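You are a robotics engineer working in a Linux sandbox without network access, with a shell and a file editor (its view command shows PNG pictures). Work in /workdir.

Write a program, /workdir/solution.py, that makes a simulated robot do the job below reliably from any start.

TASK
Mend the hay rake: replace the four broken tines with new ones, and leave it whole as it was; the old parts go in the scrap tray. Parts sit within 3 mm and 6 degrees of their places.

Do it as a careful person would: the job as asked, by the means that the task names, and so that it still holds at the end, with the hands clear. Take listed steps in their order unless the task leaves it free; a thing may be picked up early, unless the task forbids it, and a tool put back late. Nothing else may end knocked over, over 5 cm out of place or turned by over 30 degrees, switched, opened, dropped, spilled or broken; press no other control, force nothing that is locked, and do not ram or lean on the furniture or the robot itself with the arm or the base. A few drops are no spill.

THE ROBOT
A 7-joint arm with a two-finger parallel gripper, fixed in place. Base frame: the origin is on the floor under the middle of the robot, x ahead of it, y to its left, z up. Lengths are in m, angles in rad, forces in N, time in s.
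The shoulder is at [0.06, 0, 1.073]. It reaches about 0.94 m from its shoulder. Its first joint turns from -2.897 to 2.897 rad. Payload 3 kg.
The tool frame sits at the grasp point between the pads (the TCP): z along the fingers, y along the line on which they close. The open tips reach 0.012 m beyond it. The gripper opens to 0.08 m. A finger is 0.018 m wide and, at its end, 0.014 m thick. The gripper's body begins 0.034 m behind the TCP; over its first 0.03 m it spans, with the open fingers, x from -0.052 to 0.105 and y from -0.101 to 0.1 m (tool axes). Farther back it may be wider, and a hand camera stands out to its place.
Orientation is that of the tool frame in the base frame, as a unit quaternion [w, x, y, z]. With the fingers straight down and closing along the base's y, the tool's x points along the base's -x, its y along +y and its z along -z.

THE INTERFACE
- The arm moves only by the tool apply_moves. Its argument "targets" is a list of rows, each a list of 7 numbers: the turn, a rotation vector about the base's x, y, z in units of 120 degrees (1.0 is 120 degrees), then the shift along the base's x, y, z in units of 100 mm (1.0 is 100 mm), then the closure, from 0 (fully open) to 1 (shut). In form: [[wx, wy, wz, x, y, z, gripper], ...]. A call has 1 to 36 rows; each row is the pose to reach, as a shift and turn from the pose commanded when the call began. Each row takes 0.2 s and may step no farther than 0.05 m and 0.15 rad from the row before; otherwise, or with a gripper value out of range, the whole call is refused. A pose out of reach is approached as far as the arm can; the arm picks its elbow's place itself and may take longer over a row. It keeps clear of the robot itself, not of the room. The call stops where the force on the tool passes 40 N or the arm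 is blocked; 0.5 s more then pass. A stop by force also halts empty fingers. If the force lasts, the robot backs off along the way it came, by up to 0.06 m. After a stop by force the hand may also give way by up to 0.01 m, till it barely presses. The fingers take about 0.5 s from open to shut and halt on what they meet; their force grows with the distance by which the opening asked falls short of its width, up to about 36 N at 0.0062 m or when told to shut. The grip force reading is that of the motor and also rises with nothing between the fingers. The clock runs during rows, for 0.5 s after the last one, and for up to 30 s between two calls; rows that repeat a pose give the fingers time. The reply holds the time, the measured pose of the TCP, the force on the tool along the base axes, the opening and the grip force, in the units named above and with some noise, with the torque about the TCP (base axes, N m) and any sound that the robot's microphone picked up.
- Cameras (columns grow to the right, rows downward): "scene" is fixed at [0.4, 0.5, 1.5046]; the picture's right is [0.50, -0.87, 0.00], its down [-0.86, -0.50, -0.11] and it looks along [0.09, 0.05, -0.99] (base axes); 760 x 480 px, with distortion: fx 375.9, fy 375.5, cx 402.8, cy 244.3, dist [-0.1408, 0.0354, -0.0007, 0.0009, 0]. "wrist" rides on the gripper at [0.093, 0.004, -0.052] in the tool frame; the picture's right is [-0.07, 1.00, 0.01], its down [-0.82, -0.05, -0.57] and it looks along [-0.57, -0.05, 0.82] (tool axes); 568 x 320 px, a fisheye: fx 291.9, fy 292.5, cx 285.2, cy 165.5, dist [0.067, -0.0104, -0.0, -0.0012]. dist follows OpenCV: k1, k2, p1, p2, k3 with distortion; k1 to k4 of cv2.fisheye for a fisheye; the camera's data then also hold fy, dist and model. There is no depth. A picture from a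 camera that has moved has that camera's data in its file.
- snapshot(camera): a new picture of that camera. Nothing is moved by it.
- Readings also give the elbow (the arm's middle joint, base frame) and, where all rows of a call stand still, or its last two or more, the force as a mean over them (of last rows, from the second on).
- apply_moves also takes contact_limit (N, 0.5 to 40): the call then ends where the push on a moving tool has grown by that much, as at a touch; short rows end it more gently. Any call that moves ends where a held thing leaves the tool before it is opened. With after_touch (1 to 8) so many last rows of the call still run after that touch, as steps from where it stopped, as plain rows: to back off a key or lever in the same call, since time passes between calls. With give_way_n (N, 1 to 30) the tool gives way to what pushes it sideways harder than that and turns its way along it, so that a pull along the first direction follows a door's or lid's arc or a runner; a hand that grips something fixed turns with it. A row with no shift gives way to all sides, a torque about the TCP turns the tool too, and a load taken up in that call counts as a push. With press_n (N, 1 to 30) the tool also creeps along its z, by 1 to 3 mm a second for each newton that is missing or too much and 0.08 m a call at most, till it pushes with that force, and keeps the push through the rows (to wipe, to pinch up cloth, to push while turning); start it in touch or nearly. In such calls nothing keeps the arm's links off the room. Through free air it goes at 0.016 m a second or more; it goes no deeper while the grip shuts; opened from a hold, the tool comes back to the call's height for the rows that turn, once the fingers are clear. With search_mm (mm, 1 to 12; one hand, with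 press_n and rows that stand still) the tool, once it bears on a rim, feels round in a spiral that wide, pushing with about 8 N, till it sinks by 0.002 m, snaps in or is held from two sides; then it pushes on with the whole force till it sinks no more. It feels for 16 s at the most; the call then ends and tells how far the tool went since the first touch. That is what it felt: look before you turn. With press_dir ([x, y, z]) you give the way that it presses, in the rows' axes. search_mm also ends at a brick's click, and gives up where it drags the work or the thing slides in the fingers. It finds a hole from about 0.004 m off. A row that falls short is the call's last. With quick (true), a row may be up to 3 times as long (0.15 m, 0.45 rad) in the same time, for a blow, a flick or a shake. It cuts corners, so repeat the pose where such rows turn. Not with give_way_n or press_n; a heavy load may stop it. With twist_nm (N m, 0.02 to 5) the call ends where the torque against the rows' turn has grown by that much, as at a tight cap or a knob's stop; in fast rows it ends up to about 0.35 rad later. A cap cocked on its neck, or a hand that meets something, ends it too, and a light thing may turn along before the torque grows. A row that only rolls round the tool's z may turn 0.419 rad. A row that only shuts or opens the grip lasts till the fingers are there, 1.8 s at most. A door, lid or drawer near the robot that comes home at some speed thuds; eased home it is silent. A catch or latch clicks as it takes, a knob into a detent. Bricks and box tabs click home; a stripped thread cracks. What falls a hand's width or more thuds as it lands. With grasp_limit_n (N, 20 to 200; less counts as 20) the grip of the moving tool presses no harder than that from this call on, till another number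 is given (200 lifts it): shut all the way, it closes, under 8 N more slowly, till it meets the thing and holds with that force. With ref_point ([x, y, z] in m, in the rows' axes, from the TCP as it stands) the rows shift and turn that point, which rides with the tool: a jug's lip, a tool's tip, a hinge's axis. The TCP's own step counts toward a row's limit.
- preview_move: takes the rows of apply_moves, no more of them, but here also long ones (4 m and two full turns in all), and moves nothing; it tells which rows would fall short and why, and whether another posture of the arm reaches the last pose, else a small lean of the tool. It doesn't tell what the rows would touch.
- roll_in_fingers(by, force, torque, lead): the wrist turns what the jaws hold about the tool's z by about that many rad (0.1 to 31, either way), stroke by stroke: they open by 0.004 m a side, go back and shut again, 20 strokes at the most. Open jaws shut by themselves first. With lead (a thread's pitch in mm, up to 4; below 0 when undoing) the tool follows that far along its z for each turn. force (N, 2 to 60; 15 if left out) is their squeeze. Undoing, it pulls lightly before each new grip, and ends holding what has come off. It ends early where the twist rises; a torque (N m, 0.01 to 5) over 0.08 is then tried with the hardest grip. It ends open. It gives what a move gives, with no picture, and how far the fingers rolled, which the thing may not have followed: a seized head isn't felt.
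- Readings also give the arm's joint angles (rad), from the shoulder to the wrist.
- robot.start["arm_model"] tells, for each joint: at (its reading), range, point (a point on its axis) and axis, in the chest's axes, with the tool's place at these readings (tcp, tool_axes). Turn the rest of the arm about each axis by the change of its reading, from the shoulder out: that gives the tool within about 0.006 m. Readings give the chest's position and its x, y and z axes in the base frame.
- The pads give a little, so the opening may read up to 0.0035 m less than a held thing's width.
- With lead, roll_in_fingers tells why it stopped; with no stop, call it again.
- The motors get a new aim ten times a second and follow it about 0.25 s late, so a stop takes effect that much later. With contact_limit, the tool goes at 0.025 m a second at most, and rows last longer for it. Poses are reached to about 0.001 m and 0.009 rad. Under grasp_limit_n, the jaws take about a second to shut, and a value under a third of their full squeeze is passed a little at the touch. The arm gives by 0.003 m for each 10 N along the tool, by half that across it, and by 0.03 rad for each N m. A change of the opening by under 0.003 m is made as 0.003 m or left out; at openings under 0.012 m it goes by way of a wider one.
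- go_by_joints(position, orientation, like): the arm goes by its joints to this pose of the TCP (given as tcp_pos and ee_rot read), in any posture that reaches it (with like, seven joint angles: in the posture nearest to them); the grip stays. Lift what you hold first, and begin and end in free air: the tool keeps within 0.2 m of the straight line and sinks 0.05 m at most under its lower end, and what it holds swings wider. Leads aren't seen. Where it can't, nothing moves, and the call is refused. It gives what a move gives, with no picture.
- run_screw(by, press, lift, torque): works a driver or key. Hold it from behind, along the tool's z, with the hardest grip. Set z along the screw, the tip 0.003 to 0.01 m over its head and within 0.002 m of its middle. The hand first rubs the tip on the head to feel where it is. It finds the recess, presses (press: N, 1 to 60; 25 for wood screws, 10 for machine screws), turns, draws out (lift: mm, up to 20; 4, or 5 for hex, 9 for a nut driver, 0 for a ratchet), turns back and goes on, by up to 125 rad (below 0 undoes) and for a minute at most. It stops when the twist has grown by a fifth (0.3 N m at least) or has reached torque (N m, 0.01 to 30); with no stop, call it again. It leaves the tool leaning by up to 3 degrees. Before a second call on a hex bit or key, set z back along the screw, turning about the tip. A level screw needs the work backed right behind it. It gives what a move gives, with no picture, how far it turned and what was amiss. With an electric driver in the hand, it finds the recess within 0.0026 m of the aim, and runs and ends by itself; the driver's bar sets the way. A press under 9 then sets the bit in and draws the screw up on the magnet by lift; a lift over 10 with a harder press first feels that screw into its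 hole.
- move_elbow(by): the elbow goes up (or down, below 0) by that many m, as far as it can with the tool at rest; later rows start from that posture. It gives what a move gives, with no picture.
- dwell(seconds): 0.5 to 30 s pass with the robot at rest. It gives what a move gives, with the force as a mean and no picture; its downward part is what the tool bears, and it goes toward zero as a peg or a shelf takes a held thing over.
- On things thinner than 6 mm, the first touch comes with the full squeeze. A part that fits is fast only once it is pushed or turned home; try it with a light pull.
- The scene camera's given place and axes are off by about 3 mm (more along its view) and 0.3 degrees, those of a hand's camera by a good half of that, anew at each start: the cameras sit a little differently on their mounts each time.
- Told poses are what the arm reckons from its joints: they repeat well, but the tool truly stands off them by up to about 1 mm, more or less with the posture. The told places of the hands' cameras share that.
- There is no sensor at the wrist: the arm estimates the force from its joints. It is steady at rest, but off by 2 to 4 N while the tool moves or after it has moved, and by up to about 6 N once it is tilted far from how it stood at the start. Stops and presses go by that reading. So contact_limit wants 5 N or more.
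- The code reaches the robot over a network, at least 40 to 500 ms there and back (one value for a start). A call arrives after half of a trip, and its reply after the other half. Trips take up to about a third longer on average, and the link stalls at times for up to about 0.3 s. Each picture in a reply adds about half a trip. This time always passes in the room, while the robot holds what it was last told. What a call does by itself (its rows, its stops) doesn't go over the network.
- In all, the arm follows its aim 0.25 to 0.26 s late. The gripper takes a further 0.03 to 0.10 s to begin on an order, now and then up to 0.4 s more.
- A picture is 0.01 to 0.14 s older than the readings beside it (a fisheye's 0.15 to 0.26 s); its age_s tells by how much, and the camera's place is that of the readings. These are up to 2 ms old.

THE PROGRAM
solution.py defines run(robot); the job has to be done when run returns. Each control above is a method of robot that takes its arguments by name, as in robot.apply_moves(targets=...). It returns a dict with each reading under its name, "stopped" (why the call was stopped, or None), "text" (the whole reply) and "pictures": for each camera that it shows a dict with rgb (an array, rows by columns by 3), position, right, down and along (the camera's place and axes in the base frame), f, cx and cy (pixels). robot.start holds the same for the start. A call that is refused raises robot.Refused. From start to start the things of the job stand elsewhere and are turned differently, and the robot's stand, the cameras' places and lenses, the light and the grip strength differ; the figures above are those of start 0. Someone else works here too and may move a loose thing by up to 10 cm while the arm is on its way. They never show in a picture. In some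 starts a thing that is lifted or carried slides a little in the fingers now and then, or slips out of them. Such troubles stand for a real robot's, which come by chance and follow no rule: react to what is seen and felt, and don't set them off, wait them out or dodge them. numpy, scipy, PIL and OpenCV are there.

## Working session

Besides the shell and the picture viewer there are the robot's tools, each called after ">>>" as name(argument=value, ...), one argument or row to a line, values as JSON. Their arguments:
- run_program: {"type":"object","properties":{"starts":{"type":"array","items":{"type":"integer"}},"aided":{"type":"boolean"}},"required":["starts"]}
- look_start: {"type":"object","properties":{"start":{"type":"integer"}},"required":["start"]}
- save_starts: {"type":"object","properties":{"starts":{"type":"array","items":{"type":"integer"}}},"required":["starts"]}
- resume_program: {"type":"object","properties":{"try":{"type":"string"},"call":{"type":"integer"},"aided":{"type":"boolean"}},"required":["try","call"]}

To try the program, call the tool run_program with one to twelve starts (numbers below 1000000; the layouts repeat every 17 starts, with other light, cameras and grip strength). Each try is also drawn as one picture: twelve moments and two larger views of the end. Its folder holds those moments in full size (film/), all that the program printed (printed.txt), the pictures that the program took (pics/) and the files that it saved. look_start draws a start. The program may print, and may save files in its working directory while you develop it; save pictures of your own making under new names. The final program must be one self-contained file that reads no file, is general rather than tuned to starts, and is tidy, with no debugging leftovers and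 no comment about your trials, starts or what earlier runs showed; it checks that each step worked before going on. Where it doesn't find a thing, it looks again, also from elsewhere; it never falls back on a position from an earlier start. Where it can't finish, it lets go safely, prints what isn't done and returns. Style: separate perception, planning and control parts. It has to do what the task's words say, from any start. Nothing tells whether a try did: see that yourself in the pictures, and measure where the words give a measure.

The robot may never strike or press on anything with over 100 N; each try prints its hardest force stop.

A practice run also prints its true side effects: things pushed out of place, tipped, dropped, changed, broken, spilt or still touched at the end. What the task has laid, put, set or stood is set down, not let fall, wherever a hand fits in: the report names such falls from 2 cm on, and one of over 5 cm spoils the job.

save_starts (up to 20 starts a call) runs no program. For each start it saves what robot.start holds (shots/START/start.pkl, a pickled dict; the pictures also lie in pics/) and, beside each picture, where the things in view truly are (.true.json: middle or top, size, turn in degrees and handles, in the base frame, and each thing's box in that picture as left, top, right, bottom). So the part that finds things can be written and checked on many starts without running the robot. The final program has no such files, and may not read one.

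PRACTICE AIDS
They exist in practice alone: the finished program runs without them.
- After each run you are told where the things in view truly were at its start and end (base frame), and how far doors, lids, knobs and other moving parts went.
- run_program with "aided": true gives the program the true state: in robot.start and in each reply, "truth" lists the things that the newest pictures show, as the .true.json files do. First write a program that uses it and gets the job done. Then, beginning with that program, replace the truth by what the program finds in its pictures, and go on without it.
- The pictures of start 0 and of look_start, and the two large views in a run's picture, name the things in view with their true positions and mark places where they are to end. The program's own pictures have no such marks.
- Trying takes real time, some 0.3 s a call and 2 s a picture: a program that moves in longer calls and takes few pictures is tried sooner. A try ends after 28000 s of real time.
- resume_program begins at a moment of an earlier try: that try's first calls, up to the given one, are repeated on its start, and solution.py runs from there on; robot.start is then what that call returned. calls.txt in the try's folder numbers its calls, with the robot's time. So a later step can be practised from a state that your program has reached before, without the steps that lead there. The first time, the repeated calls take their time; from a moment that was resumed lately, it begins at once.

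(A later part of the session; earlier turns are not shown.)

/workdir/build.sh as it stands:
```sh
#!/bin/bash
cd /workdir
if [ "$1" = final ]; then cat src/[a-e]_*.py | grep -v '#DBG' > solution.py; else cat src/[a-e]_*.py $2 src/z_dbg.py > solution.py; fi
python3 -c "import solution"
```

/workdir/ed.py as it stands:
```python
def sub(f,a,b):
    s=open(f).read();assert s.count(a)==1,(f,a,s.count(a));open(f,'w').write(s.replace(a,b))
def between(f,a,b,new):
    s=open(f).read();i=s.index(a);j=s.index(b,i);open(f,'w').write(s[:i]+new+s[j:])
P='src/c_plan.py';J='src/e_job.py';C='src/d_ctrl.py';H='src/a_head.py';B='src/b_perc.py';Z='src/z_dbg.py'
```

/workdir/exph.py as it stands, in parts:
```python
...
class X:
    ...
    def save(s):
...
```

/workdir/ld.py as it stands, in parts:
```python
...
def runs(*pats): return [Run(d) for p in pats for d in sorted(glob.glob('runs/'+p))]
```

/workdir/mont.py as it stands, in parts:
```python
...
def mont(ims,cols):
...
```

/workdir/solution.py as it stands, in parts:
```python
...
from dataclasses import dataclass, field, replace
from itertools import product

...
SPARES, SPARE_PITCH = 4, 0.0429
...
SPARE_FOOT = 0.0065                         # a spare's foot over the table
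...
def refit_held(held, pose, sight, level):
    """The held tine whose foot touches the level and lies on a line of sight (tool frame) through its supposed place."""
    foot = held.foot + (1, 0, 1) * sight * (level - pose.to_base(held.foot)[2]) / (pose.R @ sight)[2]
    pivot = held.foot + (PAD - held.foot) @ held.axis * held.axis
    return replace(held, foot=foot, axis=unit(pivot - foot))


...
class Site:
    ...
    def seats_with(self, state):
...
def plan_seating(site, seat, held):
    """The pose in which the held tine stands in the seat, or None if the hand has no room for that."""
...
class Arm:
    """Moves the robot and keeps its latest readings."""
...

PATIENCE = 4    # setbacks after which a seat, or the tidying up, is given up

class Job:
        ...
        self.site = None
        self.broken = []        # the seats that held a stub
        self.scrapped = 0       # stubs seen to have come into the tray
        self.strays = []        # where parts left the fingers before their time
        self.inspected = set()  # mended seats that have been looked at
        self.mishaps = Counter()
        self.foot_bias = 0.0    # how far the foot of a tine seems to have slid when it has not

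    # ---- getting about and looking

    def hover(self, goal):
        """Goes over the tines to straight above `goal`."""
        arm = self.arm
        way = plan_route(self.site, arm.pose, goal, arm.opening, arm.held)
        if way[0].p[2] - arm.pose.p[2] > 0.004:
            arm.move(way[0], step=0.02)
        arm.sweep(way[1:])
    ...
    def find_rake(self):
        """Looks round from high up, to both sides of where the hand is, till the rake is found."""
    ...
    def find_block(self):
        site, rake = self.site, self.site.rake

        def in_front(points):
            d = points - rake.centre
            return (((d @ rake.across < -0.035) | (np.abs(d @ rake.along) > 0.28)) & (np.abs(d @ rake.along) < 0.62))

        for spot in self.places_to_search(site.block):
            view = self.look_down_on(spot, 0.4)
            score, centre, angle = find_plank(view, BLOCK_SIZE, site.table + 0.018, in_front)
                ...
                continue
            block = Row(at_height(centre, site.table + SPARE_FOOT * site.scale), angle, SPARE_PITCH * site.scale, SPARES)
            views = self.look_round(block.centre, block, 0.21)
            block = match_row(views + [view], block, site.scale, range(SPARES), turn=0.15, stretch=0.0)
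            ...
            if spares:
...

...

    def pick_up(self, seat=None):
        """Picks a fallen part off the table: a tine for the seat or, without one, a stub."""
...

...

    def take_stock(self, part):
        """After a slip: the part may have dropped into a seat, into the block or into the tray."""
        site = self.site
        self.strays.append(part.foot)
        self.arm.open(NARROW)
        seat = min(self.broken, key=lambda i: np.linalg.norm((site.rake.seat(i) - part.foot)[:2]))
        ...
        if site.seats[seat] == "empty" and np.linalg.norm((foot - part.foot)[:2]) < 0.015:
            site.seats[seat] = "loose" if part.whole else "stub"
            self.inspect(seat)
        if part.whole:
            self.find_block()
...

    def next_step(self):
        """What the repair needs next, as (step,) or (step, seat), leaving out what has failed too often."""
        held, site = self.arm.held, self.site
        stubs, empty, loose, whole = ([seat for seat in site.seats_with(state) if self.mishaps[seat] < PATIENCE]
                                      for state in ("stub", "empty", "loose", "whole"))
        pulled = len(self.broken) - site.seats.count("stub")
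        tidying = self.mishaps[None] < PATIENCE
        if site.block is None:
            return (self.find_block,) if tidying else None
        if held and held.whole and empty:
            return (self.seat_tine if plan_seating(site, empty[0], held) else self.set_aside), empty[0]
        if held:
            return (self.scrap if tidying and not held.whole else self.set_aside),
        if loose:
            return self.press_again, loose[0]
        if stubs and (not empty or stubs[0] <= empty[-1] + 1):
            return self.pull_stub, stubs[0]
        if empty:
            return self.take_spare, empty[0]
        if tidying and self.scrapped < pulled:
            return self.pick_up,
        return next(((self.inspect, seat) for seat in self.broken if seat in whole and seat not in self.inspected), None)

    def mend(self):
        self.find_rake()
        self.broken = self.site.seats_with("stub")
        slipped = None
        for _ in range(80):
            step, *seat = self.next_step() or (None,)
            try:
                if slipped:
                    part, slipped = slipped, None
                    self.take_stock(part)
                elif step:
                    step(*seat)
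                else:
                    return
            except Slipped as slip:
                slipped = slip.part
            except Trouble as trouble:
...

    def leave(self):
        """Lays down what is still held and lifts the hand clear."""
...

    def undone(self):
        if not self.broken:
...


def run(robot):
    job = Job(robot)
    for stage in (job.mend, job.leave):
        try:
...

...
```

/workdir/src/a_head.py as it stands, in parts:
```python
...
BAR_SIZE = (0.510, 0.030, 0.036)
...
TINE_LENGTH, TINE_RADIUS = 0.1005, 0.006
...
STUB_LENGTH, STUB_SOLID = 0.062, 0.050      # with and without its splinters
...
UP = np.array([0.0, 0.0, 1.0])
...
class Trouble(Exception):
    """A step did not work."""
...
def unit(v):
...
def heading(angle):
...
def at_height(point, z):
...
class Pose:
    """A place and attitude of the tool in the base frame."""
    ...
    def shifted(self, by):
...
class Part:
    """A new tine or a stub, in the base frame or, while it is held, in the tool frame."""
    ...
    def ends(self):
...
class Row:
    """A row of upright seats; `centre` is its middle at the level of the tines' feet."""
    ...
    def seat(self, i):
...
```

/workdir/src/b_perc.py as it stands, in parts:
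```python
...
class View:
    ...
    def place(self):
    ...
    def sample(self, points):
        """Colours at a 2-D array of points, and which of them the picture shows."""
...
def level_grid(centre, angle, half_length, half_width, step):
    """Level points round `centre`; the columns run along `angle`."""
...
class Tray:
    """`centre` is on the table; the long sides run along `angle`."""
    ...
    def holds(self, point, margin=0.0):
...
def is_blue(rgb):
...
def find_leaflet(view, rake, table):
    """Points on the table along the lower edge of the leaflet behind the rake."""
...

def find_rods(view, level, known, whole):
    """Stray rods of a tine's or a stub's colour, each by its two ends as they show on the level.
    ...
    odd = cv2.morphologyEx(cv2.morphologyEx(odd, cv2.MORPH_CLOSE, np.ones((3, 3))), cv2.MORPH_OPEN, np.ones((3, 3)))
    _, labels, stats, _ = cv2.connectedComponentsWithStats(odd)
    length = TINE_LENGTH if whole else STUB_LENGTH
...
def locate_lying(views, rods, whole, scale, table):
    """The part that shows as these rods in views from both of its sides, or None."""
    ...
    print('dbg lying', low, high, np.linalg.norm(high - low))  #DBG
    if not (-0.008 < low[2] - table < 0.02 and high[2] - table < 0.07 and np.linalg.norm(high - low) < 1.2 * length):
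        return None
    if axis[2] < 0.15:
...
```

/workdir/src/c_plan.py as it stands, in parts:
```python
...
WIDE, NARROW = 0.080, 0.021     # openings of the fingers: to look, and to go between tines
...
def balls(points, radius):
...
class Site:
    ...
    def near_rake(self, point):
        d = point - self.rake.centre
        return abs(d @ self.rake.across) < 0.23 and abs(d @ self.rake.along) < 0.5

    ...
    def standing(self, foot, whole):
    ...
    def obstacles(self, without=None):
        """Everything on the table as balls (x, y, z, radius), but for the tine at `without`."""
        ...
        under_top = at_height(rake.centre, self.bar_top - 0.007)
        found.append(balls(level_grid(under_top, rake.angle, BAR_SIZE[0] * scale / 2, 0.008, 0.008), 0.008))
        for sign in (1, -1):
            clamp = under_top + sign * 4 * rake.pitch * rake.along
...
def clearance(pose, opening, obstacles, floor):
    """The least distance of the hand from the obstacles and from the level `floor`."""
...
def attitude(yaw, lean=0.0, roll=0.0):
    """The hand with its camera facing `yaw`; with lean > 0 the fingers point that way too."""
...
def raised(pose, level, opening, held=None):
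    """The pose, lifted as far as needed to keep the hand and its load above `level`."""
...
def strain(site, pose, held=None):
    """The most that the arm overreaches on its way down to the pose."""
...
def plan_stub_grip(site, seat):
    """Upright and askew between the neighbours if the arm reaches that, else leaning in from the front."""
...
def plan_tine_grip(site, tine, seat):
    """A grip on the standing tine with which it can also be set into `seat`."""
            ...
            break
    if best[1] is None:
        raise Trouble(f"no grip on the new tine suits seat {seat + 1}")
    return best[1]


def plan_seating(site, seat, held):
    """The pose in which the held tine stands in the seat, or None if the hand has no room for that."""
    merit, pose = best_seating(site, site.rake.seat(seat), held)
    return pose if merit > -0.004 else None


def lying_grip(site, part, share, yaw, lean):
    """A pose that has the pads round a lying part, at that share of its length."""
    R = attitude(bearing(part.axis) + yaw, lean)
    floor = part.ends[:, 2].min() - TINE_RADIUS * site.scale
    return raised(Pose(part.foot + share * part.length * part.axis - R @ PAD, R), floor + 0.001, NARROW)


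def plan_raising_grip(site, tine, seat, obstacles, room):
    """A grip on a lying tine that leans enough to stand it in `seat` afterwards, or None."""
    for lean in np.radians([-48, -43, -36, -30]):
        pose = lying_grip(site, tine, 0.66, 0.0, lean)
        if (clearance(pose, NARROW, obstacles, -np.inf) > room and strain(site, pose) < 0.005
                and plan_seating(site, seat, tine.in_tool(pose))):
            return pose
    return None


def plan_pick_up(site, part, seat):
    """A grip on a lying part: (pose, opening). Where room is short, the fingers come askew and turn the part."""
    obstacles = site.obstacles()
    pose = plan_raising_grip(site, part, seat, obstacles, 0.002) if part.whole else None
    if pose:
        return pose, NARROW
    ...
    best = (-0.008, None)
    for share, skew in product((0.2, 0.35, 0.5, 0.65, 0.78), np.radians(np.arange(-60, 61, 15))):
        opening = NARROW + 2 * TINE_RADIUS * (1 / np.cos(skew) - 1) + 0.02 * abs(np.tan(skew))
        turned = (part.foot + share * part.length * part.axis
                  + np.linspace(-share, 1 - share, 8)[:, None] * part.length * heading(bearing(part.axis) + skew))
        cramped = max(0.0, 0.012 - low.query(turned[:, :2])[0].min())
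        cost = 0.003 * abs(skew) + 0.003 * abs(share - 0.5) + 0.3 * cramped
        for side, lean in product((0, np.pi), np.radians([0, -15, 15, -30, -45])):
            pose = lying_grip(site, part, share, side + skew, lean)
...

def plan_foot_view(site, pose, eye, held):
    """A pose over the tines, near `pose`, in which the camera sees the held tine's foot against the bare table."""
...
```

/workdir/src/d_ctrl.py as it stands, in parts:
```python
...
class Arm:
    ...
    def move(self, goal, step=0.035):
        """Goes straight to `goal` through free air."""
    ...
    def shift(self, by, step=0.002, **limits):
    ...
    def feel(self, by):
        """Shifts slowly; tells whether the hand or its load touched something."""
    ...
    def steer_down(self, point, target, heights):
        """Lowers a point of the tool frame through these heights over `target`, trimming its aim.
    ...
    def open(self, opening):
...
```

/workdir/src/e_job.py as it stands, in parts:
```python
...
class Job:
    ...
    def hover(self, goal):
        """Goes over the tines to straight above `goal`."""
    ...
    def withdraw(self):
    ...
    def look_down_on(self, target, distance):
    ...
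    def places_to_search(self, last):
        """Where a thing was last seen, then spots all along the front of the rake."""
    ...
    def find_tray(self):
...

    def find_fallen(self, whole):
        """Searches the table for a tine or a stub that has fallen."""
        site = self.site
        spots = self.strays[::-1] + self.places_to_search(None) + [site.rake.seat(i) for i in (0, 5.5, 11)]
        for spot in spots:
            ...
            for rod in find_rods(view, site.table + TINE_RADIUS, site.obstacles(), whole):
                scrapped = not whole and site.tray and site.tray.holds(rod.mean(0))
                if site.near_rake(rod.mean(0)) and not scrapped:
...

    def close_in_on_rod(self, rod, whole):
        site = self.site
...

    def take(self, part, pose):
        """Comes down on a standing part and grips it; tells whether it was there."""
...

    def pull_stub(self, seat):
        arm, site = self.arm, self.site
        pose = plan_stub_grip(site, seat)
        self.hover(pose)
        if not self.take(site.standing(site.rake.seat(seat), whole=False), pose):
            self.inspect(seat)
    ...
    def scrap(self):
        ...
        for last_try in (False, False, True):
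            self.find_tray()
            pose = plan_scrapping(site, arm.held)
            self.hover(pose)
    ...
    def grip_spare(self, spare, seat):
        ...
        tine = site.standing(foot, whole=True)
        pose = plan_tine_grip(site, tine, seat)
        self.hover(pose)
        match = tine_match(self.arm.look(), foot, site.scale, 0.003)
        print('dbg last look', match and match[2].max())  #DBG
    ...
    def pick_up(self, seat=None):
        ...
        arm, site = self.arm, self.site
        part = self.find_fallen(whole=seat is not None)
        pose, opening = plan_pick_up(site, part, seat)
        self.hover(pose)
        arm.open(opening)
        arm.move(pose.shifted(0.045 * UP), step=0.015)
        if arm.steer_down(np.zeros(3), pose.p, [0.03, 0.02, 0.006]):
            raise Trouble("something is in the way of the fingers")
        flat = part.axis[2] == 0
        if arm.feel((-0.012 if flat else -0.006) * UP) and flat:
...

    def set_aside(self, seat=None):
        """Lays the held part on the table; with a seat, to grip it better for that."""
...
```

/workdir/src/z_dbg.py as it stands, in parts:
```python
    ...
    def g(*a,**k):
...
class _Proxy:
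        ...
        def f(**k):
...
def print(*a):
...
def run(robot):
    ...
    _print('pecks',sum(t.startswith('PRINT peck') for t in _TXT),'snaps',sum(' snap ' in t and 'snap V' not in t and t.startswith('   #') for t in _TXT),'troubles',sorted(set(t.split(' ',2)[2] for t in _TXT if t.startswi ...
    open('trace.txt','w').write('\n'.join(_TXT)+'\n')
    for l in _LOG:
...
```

```bash
cd /workdir && T=runs/025_start205/trace.txt; f(){ grep -v -E '^(>>|  =)' | sed -E 's/ q \[[^]]*\]//' | cut -c1-170; }; grep -m1 -B14 "find_tray Slipped" $T | f; echo; grep -B3 -A4 "DROP 4" $T | f; echo;  grep -B12 "find_tray Slipped" $T | tail -13 | f; echo; grep STOP $T | grep -v "changed by" | f; echo 023; grep STOP runs/02[2-5]*/trace.txt runs/01[3-7]*/trace.txt | grep -v -E "changed by|forced" | sed 's/trace.txt//' | f
```

```text
   #37 apply 1 54.2 [0.2417, 0.7306, 0.8916] F [1.5, -0.9, -0.3] w 0.0211 g 0.0   
   #38 apply 4 55.6 [0.2425, 0.7324, 0.8761] F [1.3, -0.1, 0.3] w 0.0211 g 0.1   
   #39 apply 4 57.1 [0.242, 0.7317, 0.8611] F [0.2, -0.3, 0.3] w 0.0211 g 0.1   
   #40 apply 6 58.9 [0.242, 0.7315, 0.838] F [1.0, -0.2, 1.1] w 0.0211 g 0.0   
   #41 apply 6 60.7 [0.2419, 0.7316, 0.815] F [1.3, -1.2, 0.8] w 0.0211 g 0.1   
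   #42 apply 1 62.1 [0.2421, 0.7316, 0.8152] F [2.0, -0.9, 0.9] w 0.0115 g 30.2   
   #43 apply 1 63.0 [0.2422, 0.7316, 0.8152] F [2.3, -1.0, 1.2] w 0.0115 g 30.1   
   #44 apply 16 66.8 [0.2417, 0.7313, 0.8449] F [-0.2, -1.0, -1.1] w 0.0115 g 31.3 pop  
   #45 apply 7 68.8 [0.2422, 0.7312, 0.9419] F [1.3, 0.0, -0.6] w 0.0115 g 30.8   
   #46 apply 7 70.2 [0.1238, 0.7179, 0.9502] F [1.1, 0.3, 0.5] w 0.0 g 24.0 thud  STOP row 4: the held thing left the tool; the commanded pose is 
   #47 dwell 0 71.3 [0.1238, 0.718, 0.95] F [0.8, 0.2, 0.4] w 0.0 g 24.7   
!! find_tray Slipped('a part slipped out of the fingers')

   #136 apply 7 203.7 [0.3247, 0.6477, 0.9419] F [0.9, -1.8, -1.2] w 0.0108 g 31.1   
DROP 4
   #138 apply 17 206.9 [0.2354, 0.6658, 0.946] F [2.6, -2.0, -0.9] w 0.0108 g 28.6   STOP forced drop
   #139 dwell 0 208.0 [0.2354, 0.6657, 0.946] F [2.5, -2.1, -1.2] w 0.0108 g 28.5   
!! find_tray Trouble('the hand did not get where it should')
!! scrap Trouble('the hand did not get where it should')

   #284 apply 4 435.4 [0.4616, 0.5089, 0.8765] F [2.0, -0.9, 1.3] w 0.0211 g 0.0   
   #285 apply 4 436.9 [0.4623, 0.5083, 0.8606] F [2.9, -0.3, 0.2] w 0.0211 g 0.0   
   #286 apply 6 438.7 [0.4617, 0.508, 0.8384] F [2.4, -0.7, 0.4] w 0.0211 g 0.1   
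   #287 apply 6 440.5 [0.4613, 0.5091, 0.8152] F [1.5, -1.4, 0.5] w 0.0211 g 0.1   
   #288 apply 1 441.5 [0.4613, 0.5087, 0.8154] F [1.3, -2.3, 1.0] w 0.0115 g 31.0   
   #289 apply 1 442.4 [0.4613, 0.5087, 0.8155] F [1.2, -3.1, 0.9] w 0.0115 g 31.0   
   #290 apply 16 446.2 [0.462, 0.5085, 0.8453] F [0.4, -1.0, -1.7] w 0.0106 g 30.9 pop  
   #291 apply 7 448.2 [0.4627, 0.5089, 0.9421] F [1.4, -1.5, -0.4] w 0.0106 g 31.4   
   #292 apply 16 450.1 [0.3004, 0.5854, 0.9468] F [0.8, 0.4, 1.4] w 0.0 g 24.2 thud  STOP row 6: the held thing left the tool; the commanded pose is 
   #293 dwell 0 451.2 [0.3006, 0.5852, 0.9467] F [1.1, 0.7, 1.7] w 0.0 g 23.5   
!! find_tray Slipped('a part slipped out of the fingers')

   #46 apply 7 70.2 [0.1238, 0.7179, 0.9502] F [1.1, 0.3, 0.5] w 0.0 g 24.0 thud  STOP row 4: the held thing left the tool; the commanded pose is 
   #71 apply 15 106.2 [0.4841, 0.3931, 0.9654] F [2.7, -0.9, -0.1] w 0.0 g 22.0   STOP forced drop
   #138 apply 17 206.9 [0.2354, 0.6658, 0.946] F [2.6, -2.0, -0.9] w 0.0108 g 28.6   STOP forced drop
   #235 apply 3 364.4 [0.3247, 0.6485, 0.8334] F [1.0, -1.5, 3.1] w 0.0113 g 30.8 snap  STOP row 2: the force on the tool passed its limit at 40 N (the 
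   #292 apply 16 450.1 [0.3004, 0.5854, 0.9468] F [0.8, 0.4, 1.4] w 0.0 g 24.2 thud  STOP row 6: the held thing left the tool; the commanded pose is 
023
runs/023_start205/:   #322 apply 8 493.5 [0.3537, 0.6153, 0.9657] F [1.4, -1.3, -2.2] w 0.0 g 24.3 thud  STOP row 8: the held thing left the tool; the commanded pose is 
runs/025_start205/:   #46 apply 7 70.2 [0.1238, 0.7179, 0.9502] F [1.1, 0.3, 0.5] w 0.0 g 24.0 thud  STOP row 4: the held thing left the tool; the commanded pose is 
runs/025_start205/:   #235 apply 3 364.4 [0.3247, 0.6485, 0.8334] F [1.0, -1.5, 3.1] w 0.0113 g 30.8 snap  STOP row 2: the force on the tool passed its limit at 40 N (the
runs/025_start205/:   #292 apply 16 450.1 [0.3004, 0.5854, 0.9468] F [0.8, 0.4, 1.4] w 0.0 g 24.2 thud  STOP row 6: the held thing left the tool; the commanded pose is 
runs/013_start7/:   #271 apply 3 438.9 [0.6497, 0.3628, 0.8195] F [-0.9, -0.3, 0.7] w 0.0115 g 30.2 snap STOP row 3: the force on the tool passed its limit at 40 N (the 
```

```bash
cd /workdir && cat > t_see.py <<'E'
from ld import *
import sys
from mont import mont
def site_of(r):
    s=r.site;T=r.T
    t=re.findall(r'= find_tray.*Tray\(\[(.*?)\] (\S+) (\S+) (\S+)\),True',T)[-1];s.tray=Tray(np.array(t[0].split(),float),*map(float,t[1:]))
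    b=[m for m in re.findall(r'= find_plank V\d+ \[0.1800.*-> \[(\S+),\[(.*?)\],(\S+)\]',T) if float(m[0])>.35][0];s.block=Row(at_height(np.array(b[1].split(),float),s.table+.0065),float(b[2]),.043,4)
    v=re.findall(r'= find_leaflet V(\d+)',T)[-1];s.leaflet=find_leaflet(r.v(v),s.rake,s.table)
    return s
CASES=[('025_start213',True,[0.309,0.502]),('023_start206',False,[0.486,0.604]),('023_start207',False,[0.27,0.626]),('025_start214',False,[0.451,0.553]),('023_start206',True,[0.443,0.481]),('025_start214',True,[0.572,0.453])]
if __name__=='__main__':
  ims=[]
  for d,whole,p in CASES[:5]:
    r=runs(d)[0];s=site_of(r);p=np.array(p+[s.table+.006])
    idx=[int(i) for i in re.findall(r'= find_rods V(\d+) \S+ \S+ \S+ %s'%whole,r.T)][-14:]
    idx=sorted(idx,key=lambda i:np.linalg.norm((r.v(i).place-p)[:2]))[:3]
    for i in idx:
        v=r.v(i);g=level_grid(p,s.rake.angle,.1,.08,.0007)[::-1];im=np.clip(v.sample(np.ascontiguousarray(g))[0],0,255).astype(np.uint8)
        for rod in find_rods(v,p[2],s.obstacles(),whole):
            q=[(int(143+(e-p)@s.rake.along/.0007),int(114-(e-p)@s.rake.across/.0007)) for e in rod];cv2.line(im,*q,(255,0,0),1)
        ims.append(im)
  ims=[ims[3*j+i] for i in range(3) for j in range(5)]
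  Image.fromarray(mont(ims,5)).save('v/a.png')
E
python3 t_see.py
```

```text
(no output)
```

View /workdir/v/a.png

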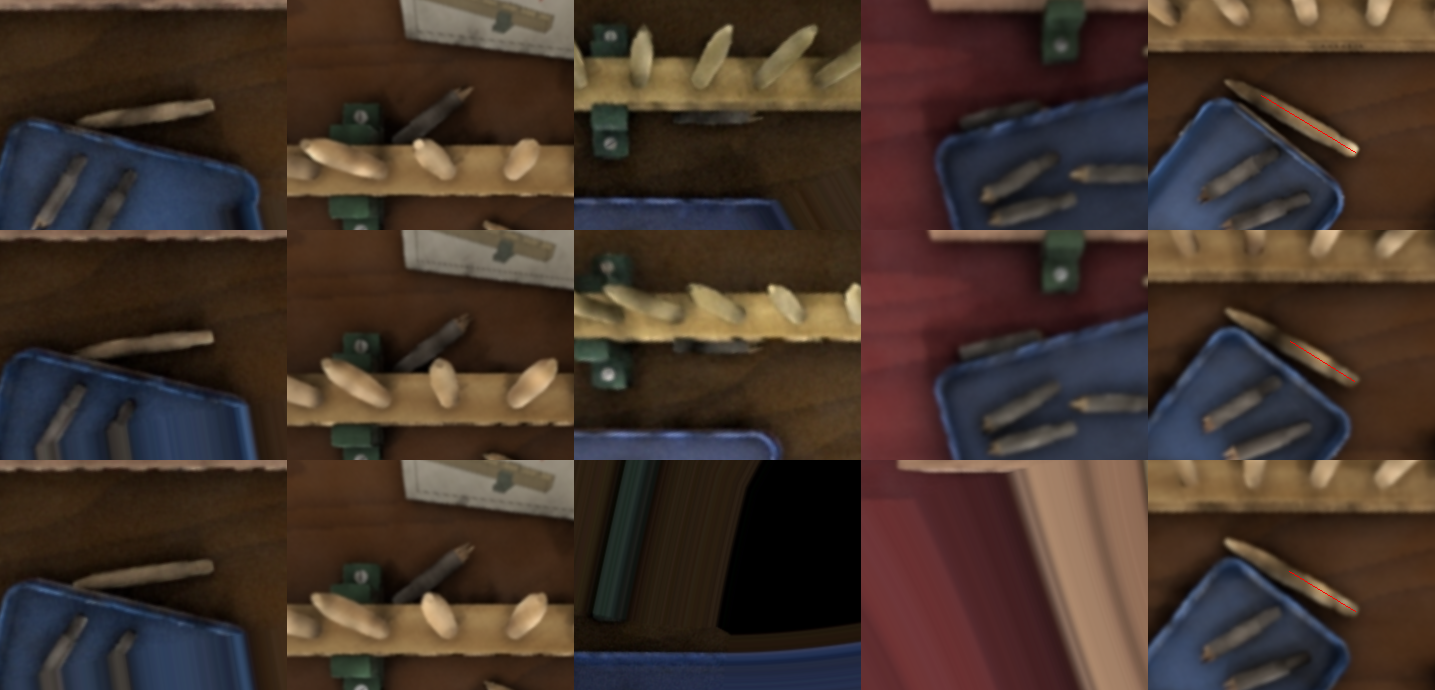

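```bash
cd /workdir && python3 - <<'E'
from ed import *
between(B,'    ground = cv2.medianBlur','    odd = cv2.morphologyEx(cv2','''    hidden = np.zeros(seen.shape, np.uint8)
    for *centre, z, radius in known[known[:, 2] < view.place[2] - 0.02]:
        gain = (view.place[2] - level) / (view.place[2] - z) / step
        column, row = (centre - view.place[:2]) * gain + half / step
        cv2.circle(hidden, (round(column), round(row)), round((radius + 0.001) * gain), 1, -1)
    seen &= hidden == 0
    bare = seen & ~is_blue(rgb)
    beside = bare & (cv2.dilate(hidden, np.ones((41, 41))) > 0)
    if not beside.any():
        return []
    table = np.where(bare[..., None], rgb, np.median(rgb[beside], axis=0))
    table = cv2.medianBlur(np.clip(table, 0, 255).astype(np.uint8), 71) + 8.0
    if whole:
        odd = (rgb[..., :2] + 8 > (1.15, 1.45) * table[..., :2]).all(-1) & (rgb[..., 0] > 1.15 * rgb[..., 2])
    else:
        redness = np.log((rgb[..., 0] + 8) / (rgb[..., 2] + 8))
        odd = (redness > -0.1) & (redness < 0.6 * np.log(table[..., 0] / table[..., 2]))
    odd = (odd & seen).astype(np.uint8)
''')
E
python3 t_see.py
```

```text
(no output)
```

View /workdir/v/a.png

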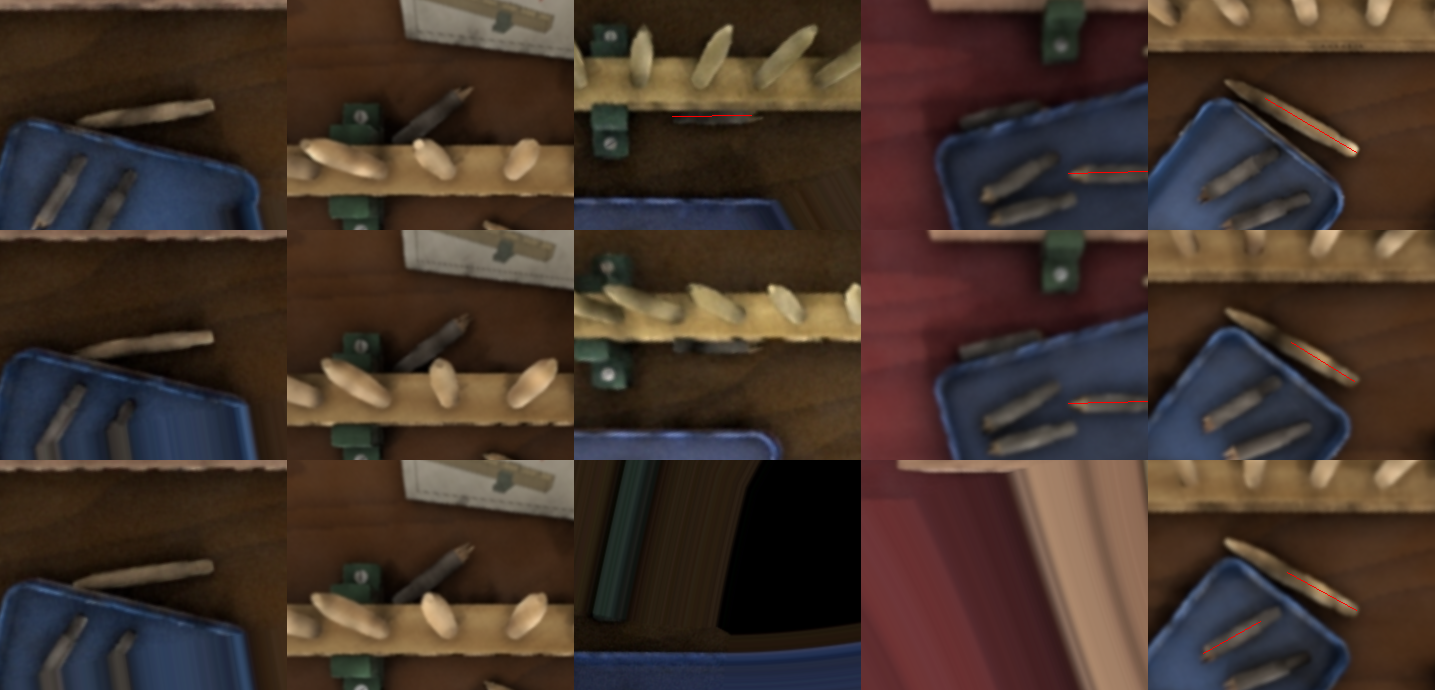

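```bash
cd /workdir && cat > t_see2.py <<'E'
from t_see import *
src=open('src/b_perc.py').read();f=src[src.index('def find_rods'):src.index('    _, labels, stats, _ = cv2.connectedComponentsWithStats(odd)')]
exec(f.replace('find_rods','fr')+'    return grid,rgb,hidden,odd,table\n')
ims=[]
for d,whole,p in [CASES[i] for i in (0,1,4)]:
    r=runs(d)[0];s=site_of(r);p=np.array(p+[s.table+.006])
    idx=[int(i) for i in re.findall(r'= find_rods V(\d+) \S+ \S+ \S+ %s'%whole,r.T)][-14:]
    i=sorted(idx,key=lambda i:np.linalg.norm((r.v(i).place-p)[:2]))[0]
    grid,rgb,h,odd,t=fr(r.v(i),p[2],s.obstacles(),whole);print(s.tray)
    a,b=np.unravel_index(np.linalg.norm(grid-p,axis=-1).argmin(),h.shape);print(rgb[a,b],t[a,b]-8)
    im=np.clip(rgb*1.5,0,255);im[h>0]=im[h>0]*.6+(0,0,100);im[odd>0]=(0,255,0)
    ims.append(cv2.resize(im[a-70:a+70,b-70:b+70].astype(np.uint8),None,fx=2.5,fy=2.5,interpolation=0))
Image.fromarray(mont(ims,3)).save('v/a.png')
E
python3 t_see2.py
```

```text
Tray(centre=array([0.27 , 0.472, 0.73 ]), angle=-1.046, length=0.1694, width=0.1105)
[81.15 66.35 51.54] [53. 36. 19.]
Tray(centre=array([0.349, 0.486, 0.751]), angle=-0.1348, length=0.1618, width=0.1107)
[68.392 60.206 53.052] [64. 41. 26.]
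Tray(centre=array([0.349, 0.486, 0.751]), angle=-0.1348, length=0.1618, width=0.1107)
[142.846 114.205  80.765] [73. 49. 32.]
```

View /workdir/v/a.png

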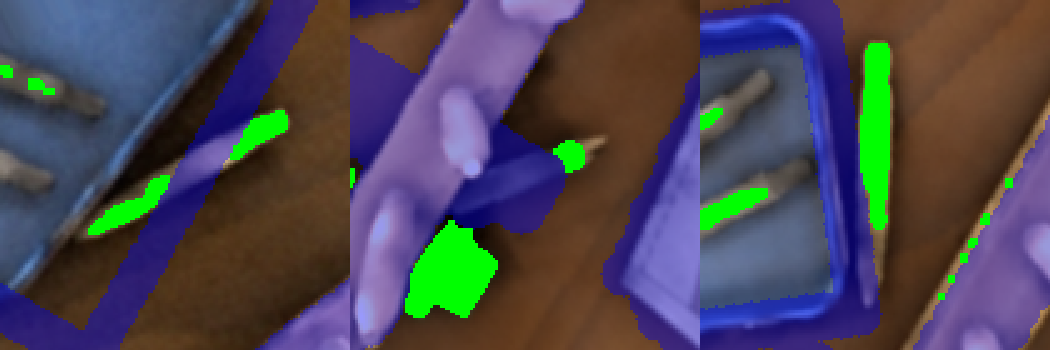

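```bash
cd /workdir && grep -E "find_rods.*False|dbg lying|locate_lying.*False" runs/023_start206/trace.txt | head -9 | sed -E 's/0.75[0-9]+ arr.*False//; s/locate_lying.*->/LL/' | cut -c1-220; python3 - <<'E'
from ed import *
sub('t_see.py','s=r.site;T=r.T\n','''s=r.site;T=r.T
    q=np.array(re.findall(r'= plan_stub_grip.*Pose\\(\\[(.*?)\\]',T)[0].split(),float);k=round((q-s.rake.seat(1))@s.rake.along/s.rake.pitch);s.rake=replace(s.rake,centre=s.rake.centre+k*s.rake.pitch*s.rake.along)
''')
sub(P,'''        found.append(balls(level_grid(under_top, rake.angle, BAR_SIZE[0] * scale / 2, 0.008, 0.008), 0.008))
''','''        bar = level_grid(under_top, rake.angle, BAR_SIZE[0] * scale / 2, 0.008, 0.008)
        found += [balls(bar, 0.008), balls(bar[::2] - 0.016 * UP, 0.008)]
''')
sub(P,'np.arange(-60, 61, 15)','np.arange(-45, 46, 15)')
sub(P,'0.3 * cramped','cramped * abs(skew)')
sub(P,'''"""A grip on a lying part: (pose, opening). Where room is short, the fingers come askew and turn the part."""''','''"""A grip on a lying part, (pose, opening), or None. Where room is short, the fingers come askew and turn it."""''')
sub(P,'''    if best[1] is None:
        raise Trouble("the hand cannot get at the fallen part")
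    return best[1]
''','''    return best[1]


def plan_nudge(site, part):
    """A push with the shut fingers that swings an end of a lying part into the open: (first pose, stroke)."""
    obstacles = site.obstacles()
    with_part = np.concatenate([obstacles, balls(np.linspace(*part.ends, 25), TINE_RADIUS)])
    low = cKDTree(obstacles[obstacles[:, 2] < site.bar_top, :2])
    best = (0.0, None)
    for share, sign in product((0.15, 0.82), (1, -1)):
        point = at_height(part.foot + share * part.length * part.axis, site.table)
        way = sign * unit(np.cross(UP, part.axis))
        travels = np.arange(0, 0.041, 0.005)
        gaps = low.query((point + travels[:, None] * way)[:, :2])[0]
        free = travels[np.minimum.accumulate(gaps) >= min(gaps[0], 0.018)][-1]
        if free < 0.012:
            continue
        gain = 0.05 * (free + abs((point + free * way - site.rake.centre) @ site.rake.across))
        for yaw, lean, back in product(np.radians(np.arange(0, 360, 15)), np.radians([-48, -30, 0, 18]),
                                       (0.012, 0.018, 0.026)):
            pose = raised(Pose(point - back * way, attitude(site.rake.angle + yaw, lean)), site.table + 0.002, 0.0)
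            stroke = (free + back - 0.01) * way
            room = min(clearance(pose, 0.0, with_part, -np.inf), 0.004)
            if room > 0 and room + gain > best[0]:
                room = min(room, clearance(pose.shifted(stroke), 0.0, obstacles, -np.inf)) - strain(site, pose)
                if room > 0 and room + gain > best[0]:
                    best = (room + gain, (pose, stroke))
    if best[1] is None:
        raise Trouble("the hand cannot get at the fallen part")
    return best[1]
''')
sub(J,'''        part = self.find_fallen(whole=seat is not None)
        pose, opening = plan_pick_up(site, part, seat)
        self.hover(pose)
        arm.open(opening)
        arm.move(pose.shifted(0.045 * UP), step=0.015)
        if arm.steer_down(np.zeros(3), pose.p, [0.03, 0.02, 0.006]):
            raise Trouble("something is in the way of the fingers")
''','''        part = self.find_fallen(whole=seat is not None)
        grip = plan_pick_up(site, part, seat)
        if grip is None:
            return self.nudge(part)
        pose, opening = grip
        self.come_down(pose.shifted(0.006 * UP), opening)
''')
sub(J,'''    def set_aside(''','''    def nudge(self, part):
        pose, stroke = plan_nudge(self.site, part)
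        self.come_down(pose, 0.0)
        self.arm.feel(stroke)
        self.arm.shift(-0.005 * unit(stroke))
        self.withdraw()

    def set_aside(''')
between(J,'    def take(self','    def pull_stub','''    def come_down(self, pose, opening):
        """Brings the empty hand over the pose and feels its way down to it."""
        arm = self.arm
        self.hover(pose)
        arm.open(opening)
        if arm.steer_down(np.zeros(3), pose.p, np.array([0.8, 0.6, 0.3, 0]) * (arm.pose.p[2] - pose.p[2])):
            raise Trouble("something is in the way of the fingers")

    def take(self, part, pose):
        """Grips a standing part; tells whether it was there."""
        self.come_down(pose, NARROW)
        return self.arm.grip(part)

''')
sub(J,'''        pose = plan_stub_grip(site, seat)
        self.hover(pose)
        if not self.take(site.standing(site.rake.seat(seat), whole=False), pose):''','''        if not self.take(site.standing(site.rake.seat(seat), whole=False), plan_stub_grip(site, seat)):''')
sub(J,'''        pose = plan_tine_grip(site, tine, seat)
        self.hover(pose)
        if not self.take(tine, pose):''','''        if not self.take(tine, plan_tine_grip(site, tine, seat)):''')
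sub(J,'''        spots = self.strays[::-1]''','''        self.find_tray()
        spots = self.strays[::-1]''')
sub(J,'not whole and site.tray and site.tray.holds','not whole and site.tray.holds')
E
cat > t_nu.py <<'E'
from t_see import *
import time
for d,whole,p in CASES:
    r=runs(d)[0];s=site_of(r)
    m=re.findall(r'= locate_lying.*Part\(%s \[(.*?)\] \[(.*?)\] (\S+)\)'%whole,r.T)
    if not m: continue
    m=m[0];part=Part(whole,np.array(m[0].split(),float),np.array(m[1].split(),float),float(m[2]));s.seats[9]='empty'
    t=time.time();g=plan_pick_up(s,part,9)
    try: n=plan_nudge(s,part);n=(n[0].p,n[0].R[:,2],n[1])
    except Trouble: n=None
    print(d,whole,part.ends[:,:2].ravel(),'grip',g and (g[0].p,g[1]),'nudge',n,'%.1fs'%(time.time()-t))
E
python3 t_nu.py
```

```text
PRINT dbg lying [0.4433 0.4282 0.757 ] [0.444  0.5163 0.7611] 0.08813666795509639
PRINT dbg lying [0.4435 0.4283 0.7569] [0.4455 0.5194 0.767 ] 0.0916988739802672
PRINT dbg lying [0.4434 0.4282 0.7568] [0.4457 0.5187 0.7671] 0.0911104223241041
PRINT dbg lying [0.4435 0.428  0.7562] [0.4451 0.4996 0.7666] 0.07240280664177695
  = find_rods V67  -> [] (0.1s)
  = find_rods V68  -> [[0.5108 0.5922 0.4766 0.6076]] (0.1s)
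  = find_rods V69  -> [[0.5096 0.5945 0.4731 0.6102]] (0.1s)
  = find_rods V70  -> [[0.5085 0.5928 0.4576 0.6147]] (0.1s)
  = LL None (0.0s)
025_start213 True [0.302 0.533 0.381 0.475] grip None nudge (array([0.377, 0.5  , 0.746]), array([ 0.245,  0.188, -0.951]), array([-0.014, -0.019,  0.   ])) 0.9s
025_start214 False [0.573 0.734 0.601 0.677] grip None nudge None 0.8s
023_start206 True [0.444 0.524 0.443 0.42 ] grip None nudge None 0.7s
025_start214 True [0.601 0.413 0.54  0.495] grip None nudge None 0.5s
```

```bash
cd /workdir && sed -i 's/np.radians(\[-48, -30, 0, 18\])/np.radians([-56, -48, -30, 0, 18])/' src/c_plan.py && cat > t_nu2.py <<'E'
from t_see import *
from multiprocessing import Pool
S=[site_of(r) for r in runs('022*','024*','025*','023_start20[67]')]
def one(k):
    rng=np.random.default_rng(k);s=S[k%len(S)];s.seats=['whole']*12;s.seats[5]='empty';ob=s.obstacles();low=cKDTree(ob[ob[:,2]<s.bar_top,:2])
    whole=k%2==0;L=(TINE_LENGTH if whole else STUB_LENGTH)*s.scale
    while 1:
        c=at_height(s.rake.centre+rng.uniform(-.25,.25)*s.rake.along+rng.uniform(-.17,.07)*s.rake.across,s.table+.006);a=heading(rng.uniform(0,6.28));p=Part(whole,c-L/2*a,a,L)
        if low.query(np.linspace(*p.ends,12)[:,:2])[0].min()>.011 and not s.tray.holds(c): break
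    if plan_pick_up(s,p,5): return 'grip'
    try: plan_nudge(s,p);return 'nudge'
    except Trouble: return 'no front' if (c-s.rake.centre)@s.rake.across<0 else 'no back'
from collections import Counter
with Pool(8) as P: print(Counter(P.map(one,range(180))))
E
python3 t_nu.py | cut -c1-120; OMP_NUM_THREADS=1 python3 t_nu2.py
```

```text
025_start213 True [0.302 0.533 0.381 0.475] grip None nudge (array([0.377, 0.5  , 0.746]), array([ 0.245,  0.188, -0.951
025_start214 False [0.573 0.734 0.601 0.677] grip None nudge None 1.0s
023_start206 True [0.444 0.524 0.443 0.42 ] grip None nudge None 0.9s
025_start214 True [0.601 0.413 0.54  0.495] grip None nudge None 0.6s
Counter({'grip': 128, 'no back': 33, 'no front': 10, 'nudge': 9})
```

```bash
cd /workdir && python3 - <<'E'
from ed import *
between(P,'def plan_nudge','def plan_foot_view','')
between(J,'    def nudge(','    def set_aside(','')
sub(P,'np.arange(-45, 46, 15)','np.arange(-60, 61, 15)')
sub(P,'''        cramped = max(0.0, 0.012 - low.query(turned[:, :2])[0].min())
        cost = 0.003 * abs(skew) + 0.003 * abs(share - 0.5) + cramped * abs(skew)
''','''        if skew and low.query(turned[:, :2])[0].min() < 0.009:
            continue
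        cost = 0.003 * abs(skew) + 0.003 * abs(share - 0.5)
''')
sub(P,'np.linspace(-share, 1 - share, 8)','np.linspace(-share, 1 - share, 16)')
sub(P,'abs(d @ self.rake.across) < 0.23 and','-0.23 < d @ self.rake.across < 0.1 and')
between(J,'    def find_fallen','    def close_in_on_rod','''    def fallen_parts(self, whole):
        """Searches the table and yields the tines, or the stubs, that lie about."""
        site = self.site
        self.find_tray()
        found = []
        for spot in self.strays[::-1] + self.places_to_search(None) + [site.rake.seat(i) for i in (0, 5.5, 11)]:
            view = self.look_down_on(at_height(spot, site.table), 0.36)
            for rod in find_rods(view, site.table + TINE_RADIUS, site.obstacles(), whole):
                middle = rod.mean(0)
                scrapped = not whole and site.tray.holds(middle)
                if site.near_rake(middle) and not scrapped and all(np.linalg.norm(middle - p) > 0.02 for p in found):
                    part = self.close_in_on_rod(rod, whole)
                    if part:
                        found.append(middle)
                        yield part

''')
sub(J,'''        part = self.find_fallen(whole=seat is not None)
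        grip = plan_pick_up(site, part, seat)
        if grip is None:
            return self.nudge(part)
''','''        for part in self.fallen_parts(whole=seat is not None):
            grip = plan_pick_up(site, part, seat)
            if grip:
                break
        else:
            raise Trouble("the fallen part is nowhere that the hand can get at it")
''')
sub(B,'''    if not (-0.008 < low[2] - table < 0.02 and high[2] - table < 0.07 and np.linalg.norm(high - low) < 1.2 * length):
''','''    sized = (0.7 if whole else 0.5) < np.linalg.norm(high - low) / length < 1.2
    if not (sized and -0.008 < low[2] - table < 0.02 and high[2] - table < 0.07):
''')
E
OMP_NUM_THREADS=1 python3 - <<'E'
s=open('/workdir/t_nu2.py').read().replace("plan_nudge(s,p);return 'nudge'","raise Trouble()")
open('/workdir/t_nu2.py','w').write(s)
E
OMP_NUM_THREADS=1 python3 t_nu2.py; grep -B12 -A3 "passed its limit" runs/025_start205/trace.txt | sed -E 's/ q \[[^]]*\]//' | cut -c1-110
```

```text
Counter({'grip': 131, 'no back': 31, 'no front': 18})
   #223 apply 4 349.1 [0.3244, 0.6482, 0.8408] F [0.7, -2.2, 5.7] w 0.0106 g 30.6   
   #224 apply 4 350.6 [0.3249, 0.6488, 0.8409] F [-0.3, -2.2, 9.0] w 0.0106 g 31.0   
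   #225 apply 4 352.0 [0.3249, 0.6488, 0.8408] F [0.6, -1.9, 11.9] w 0.0106 g 31.2   
   #226 apply 4 353.4 [0.3249, 0.6493, 0.8407] F [0.2, -2.2, 14.7] w 0.0106 g 30.9   
   #227 apply 4 354.9 [0.325, 0.6493, 0.84] F [0.0, -1.8, 17.2] w 0.0108 g 31.0   
   #228 apply 3 356.1 [0.325, 0.6495, 0.8395] F [0.1, -1.8, 17.2] w 0.0108 g 31.0   
   #229 apply 3 357.3 [0.325, 0.6491, 0.8378] F [0.0, -1.4, 17.1] w 0.0108 g 31.4   
   #230 apply 3 358.5 [0.3249, 0.6491, 0.8373] F [-0.1, -2.2, 18.0] w 0.0108 g 31.2   
   #231 apply 3 359.7 [0.3248, 0.6492, 0.836] F [0.0, -0.4, 17.5] w 0.011 g 30.8   
   #232 apply 3 361.0 [0.3248, 0.6491, 0.8359] F [-0.3, -0.7, 19.4] w 0.011 g 30.7   
   #233 apply 3 362.2 [0.3248, 0.6492, 0.8359] F [-0.8, -1.2, 21.0] w 0.011 g 31.2   
   #234 apply 3 363.4 [0.3248, 0.6492, 0.8358] F [-0.9, -2.1, 22.8] w 0.011 g 31.3   
   #235 apply 3 364.4 [0.3247, 0.6485, 0.8334] F [1.0, -1.5, 3.1] w 0.0113 g 30.8 snap  STOP row 2: the force 
   #236 dwell 0 365.5 [0.3247, 0.6485, 0.8334] F [0.6, -1.3, 1.6] w 0.0113 g 31.3   
   #237 apply 1 366.5 [0.3246, 0.6485, 0.8334] F [0.6, -1.1, 1.3] w 0.0211 g 0.0   
   #238 apply 4 368.0 [0.3245, 0.6483, 0.8923] F [1.8, -0.4, -0.6] w 0.0211 g 0.0   
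```

```bash
cd /workdir && python3 - <<'E'
from ed import *
between(J,'    def leave(self)','    def undone','''    def empty_hand(self):
        if self.arm.held:
            self.set_aside()

    def stand_clear(self):
        if self.site:
            self.withdraw()
            self.arm.shift(0.06 * UP, step=0.02)

''')
sub(J,'(job.mend, job.leave)','(job.mend, job.empty_hand, job.stand_clear)')
sub(J,'''            site.seats[seat] = "loose" if part.whole else "stub"
''','''            site.seats[seat] = "loose" if part.whole else "stub"
            self.mishaps[seat] += 1
''')
between(J,'    def next_step','    def empty_hand','''    def next_step(self):
        """What the repair needs next, as [step] or [step, seat], or None. What has failed too often is left out."""
        held, site = self.arm.held, self.site
        stubs, empty, loose, whole = ([seat for seat in site.seats_with(state) if self.mishaps[seat] < PATIENCE]
                                      for state in ("stub", "empty", "loose", "whole"))
        unchecked = [seat for seat in self.broken if seat in whole and seat not in self.inspected]
        hopeful = self.mishaps[None] < PATIENCE
        if self.slipped:
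            return [self.take_stock]
        if site.block is None:
            return [self.find_block] if hopeful else None
        if held and held.whole and empty:
            return [self.seat_tine if plan_seating(site, empty[0], held) else self.set_aside, empty[0]]
        if held:
            return [self.scrap if hopeful and not held.whole else self.set_aside]
        if loose:
            return [self.press_again, loose[0]]
        if stubs and (not empty or stubs[0] <= empty[-1] + 1):
            return [self.pull_stub, stubs[0]]
        if empty:
            return [self.take_spare, empty[0]]
        if hopeful and self.scrapped < len(self.broken) - site.seats.count("stub"):
            return [self.pick_up]
        return [self.inspect, unchecked[0]] if unchecked else None

    def mend(self):
        self.find_rake()
        self.broken = self.site.seats_with("stub")
        for step, *seat in islice(iter(self.next_step, None), MOST_STEPS):
            try:
                step(*seat)
            except Slipped as slip:
                print(f"Setback: {slip}.")
                self.slipped = slip.part
            except Trouble as trouble:
                print(f"Setback: {trouble}.")
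                self.mishaps[seat[0] if seat else None] += 1

''')
sub(J,'''    def take_stock(self, part):''','''    def take_stock(self):''')
sub(J,'''        self.strays.append(part.foot)
''','''        part, self.slipped = self.slipped, None
        self.strays.append(part.foot)
''')
between(J,'PATIENCE = 4','    # ---- getting about','''PATIENCE = 4        # setbacks after which a seat, or the other work, is given up
MOST_STEPS = 80


class Job:
    def __init__(self, robot):
        self.arm = Arm(robot)
        self.site = None
        self.broken = []            # the seats that held a stub
        self.inspected = set()      # those of them that have been looked at since they were mended
        self.scrapped = 0           # stubs seen to have come into the tray
        self.foot_bias = 0.0        # how far the foot of a held tine seems to have slid when it has not
        self.slipped = None         # a part that has just left the fingers
        self.strays = []            # places near which parts may lie
        self.mishaps = Counter()    # by seat; None stands for the other work

''')
sub(H,'import product','import islice, product')
sub(J,'''    def pick_up(self''','''    # ---- parts that have slipped

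    def pick_up(self''')
sub(J,'''    def next_step(self''','''    # ---- the whole

    def next_step(self''')
E
./build.sh final; python3 -m pyflakes solution.py 2>&1 | head; awk 'length>120{print FILENAME":"NR": "length}' solution.py; grep -n -i -E "dbg|start [0-9]|trial" solution.py; wc -l solution.py; python3 - <<'E'
import ast,re
s=open('/workdir/solution.py').read();t=ast.parse(s)
for n in ast.walk(t):
    if isinstance(n,(ast.FunctionDef,ast.ClassDef)) and len(re.findall(r'\b%s\b'%n.name,s))<2: print('unused',n.name)
    if isinstance(n,ast.FunctionDef):
        st={x.id for x in ast.walk(n) if isinstance(x,ast.Name) and isinstance(x.ctx,ast.Store)}|{a.arg for a in n.args.args};ld={x.id for x in ast.walk(n) if isinstance(x,ast.Name) and isinstance(x.ctx,ast.Load)}
        if st-ld-{'_','self'}: print(n.name,st-ld-{'_','self'})
for c in set(re.findall(r'\b[A-Z][A-Z_]{2,}\b',s)):
    if len(re.findall(r'\b%s\b'%c,s))<2 and 'cv2.'+c not in s: print('const',c)
print([m.start() for m in re.finditer(r'\n{4,}',s)])
E
```

```text
python3.13: No module named pyflakes
solution.py:519: 121
solution.py:1281: 121
1637 solution.py
const ZXY
[]
```

```bash
cd /workdir && sed -n '519p;1281p' solution.py; python3 - <<'E'
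from ed import *
sub(B,'''"""The held tine whose foot touches the level and lies on a line of sight (tool frame) through its supposed place."""''','''"""The held tine with its foot moved along the line of sight (tool frame) onto the level that it touches."""''')
sub(J,'''            block = Row(at_height(centre, site.table + SPARE_FOOT * site.scale), angle, SPARE_PITCH * site.scale, SPARES)
''','''            feet = at_height(centre, site.table + SPARE_FOOT * site.scale)
            block = Row(feet, angle, SPARE_PITCH * site.scale, SPARES)
''')
E
./build.sh final; awk 'length>120{print FILENAME":"NR": "length}' solution.py; rm -rf src_v4; cp -r src src_v4
```

```text
    """The held tine whose foot touches the level and lies on a line of sight (tool frame) through its supposed place."""
            block = Row(at_height(centre, site.table + SPARE_FOOT * site.scale), angle, SPARE_PITCH * site.scale, SPARES)
```

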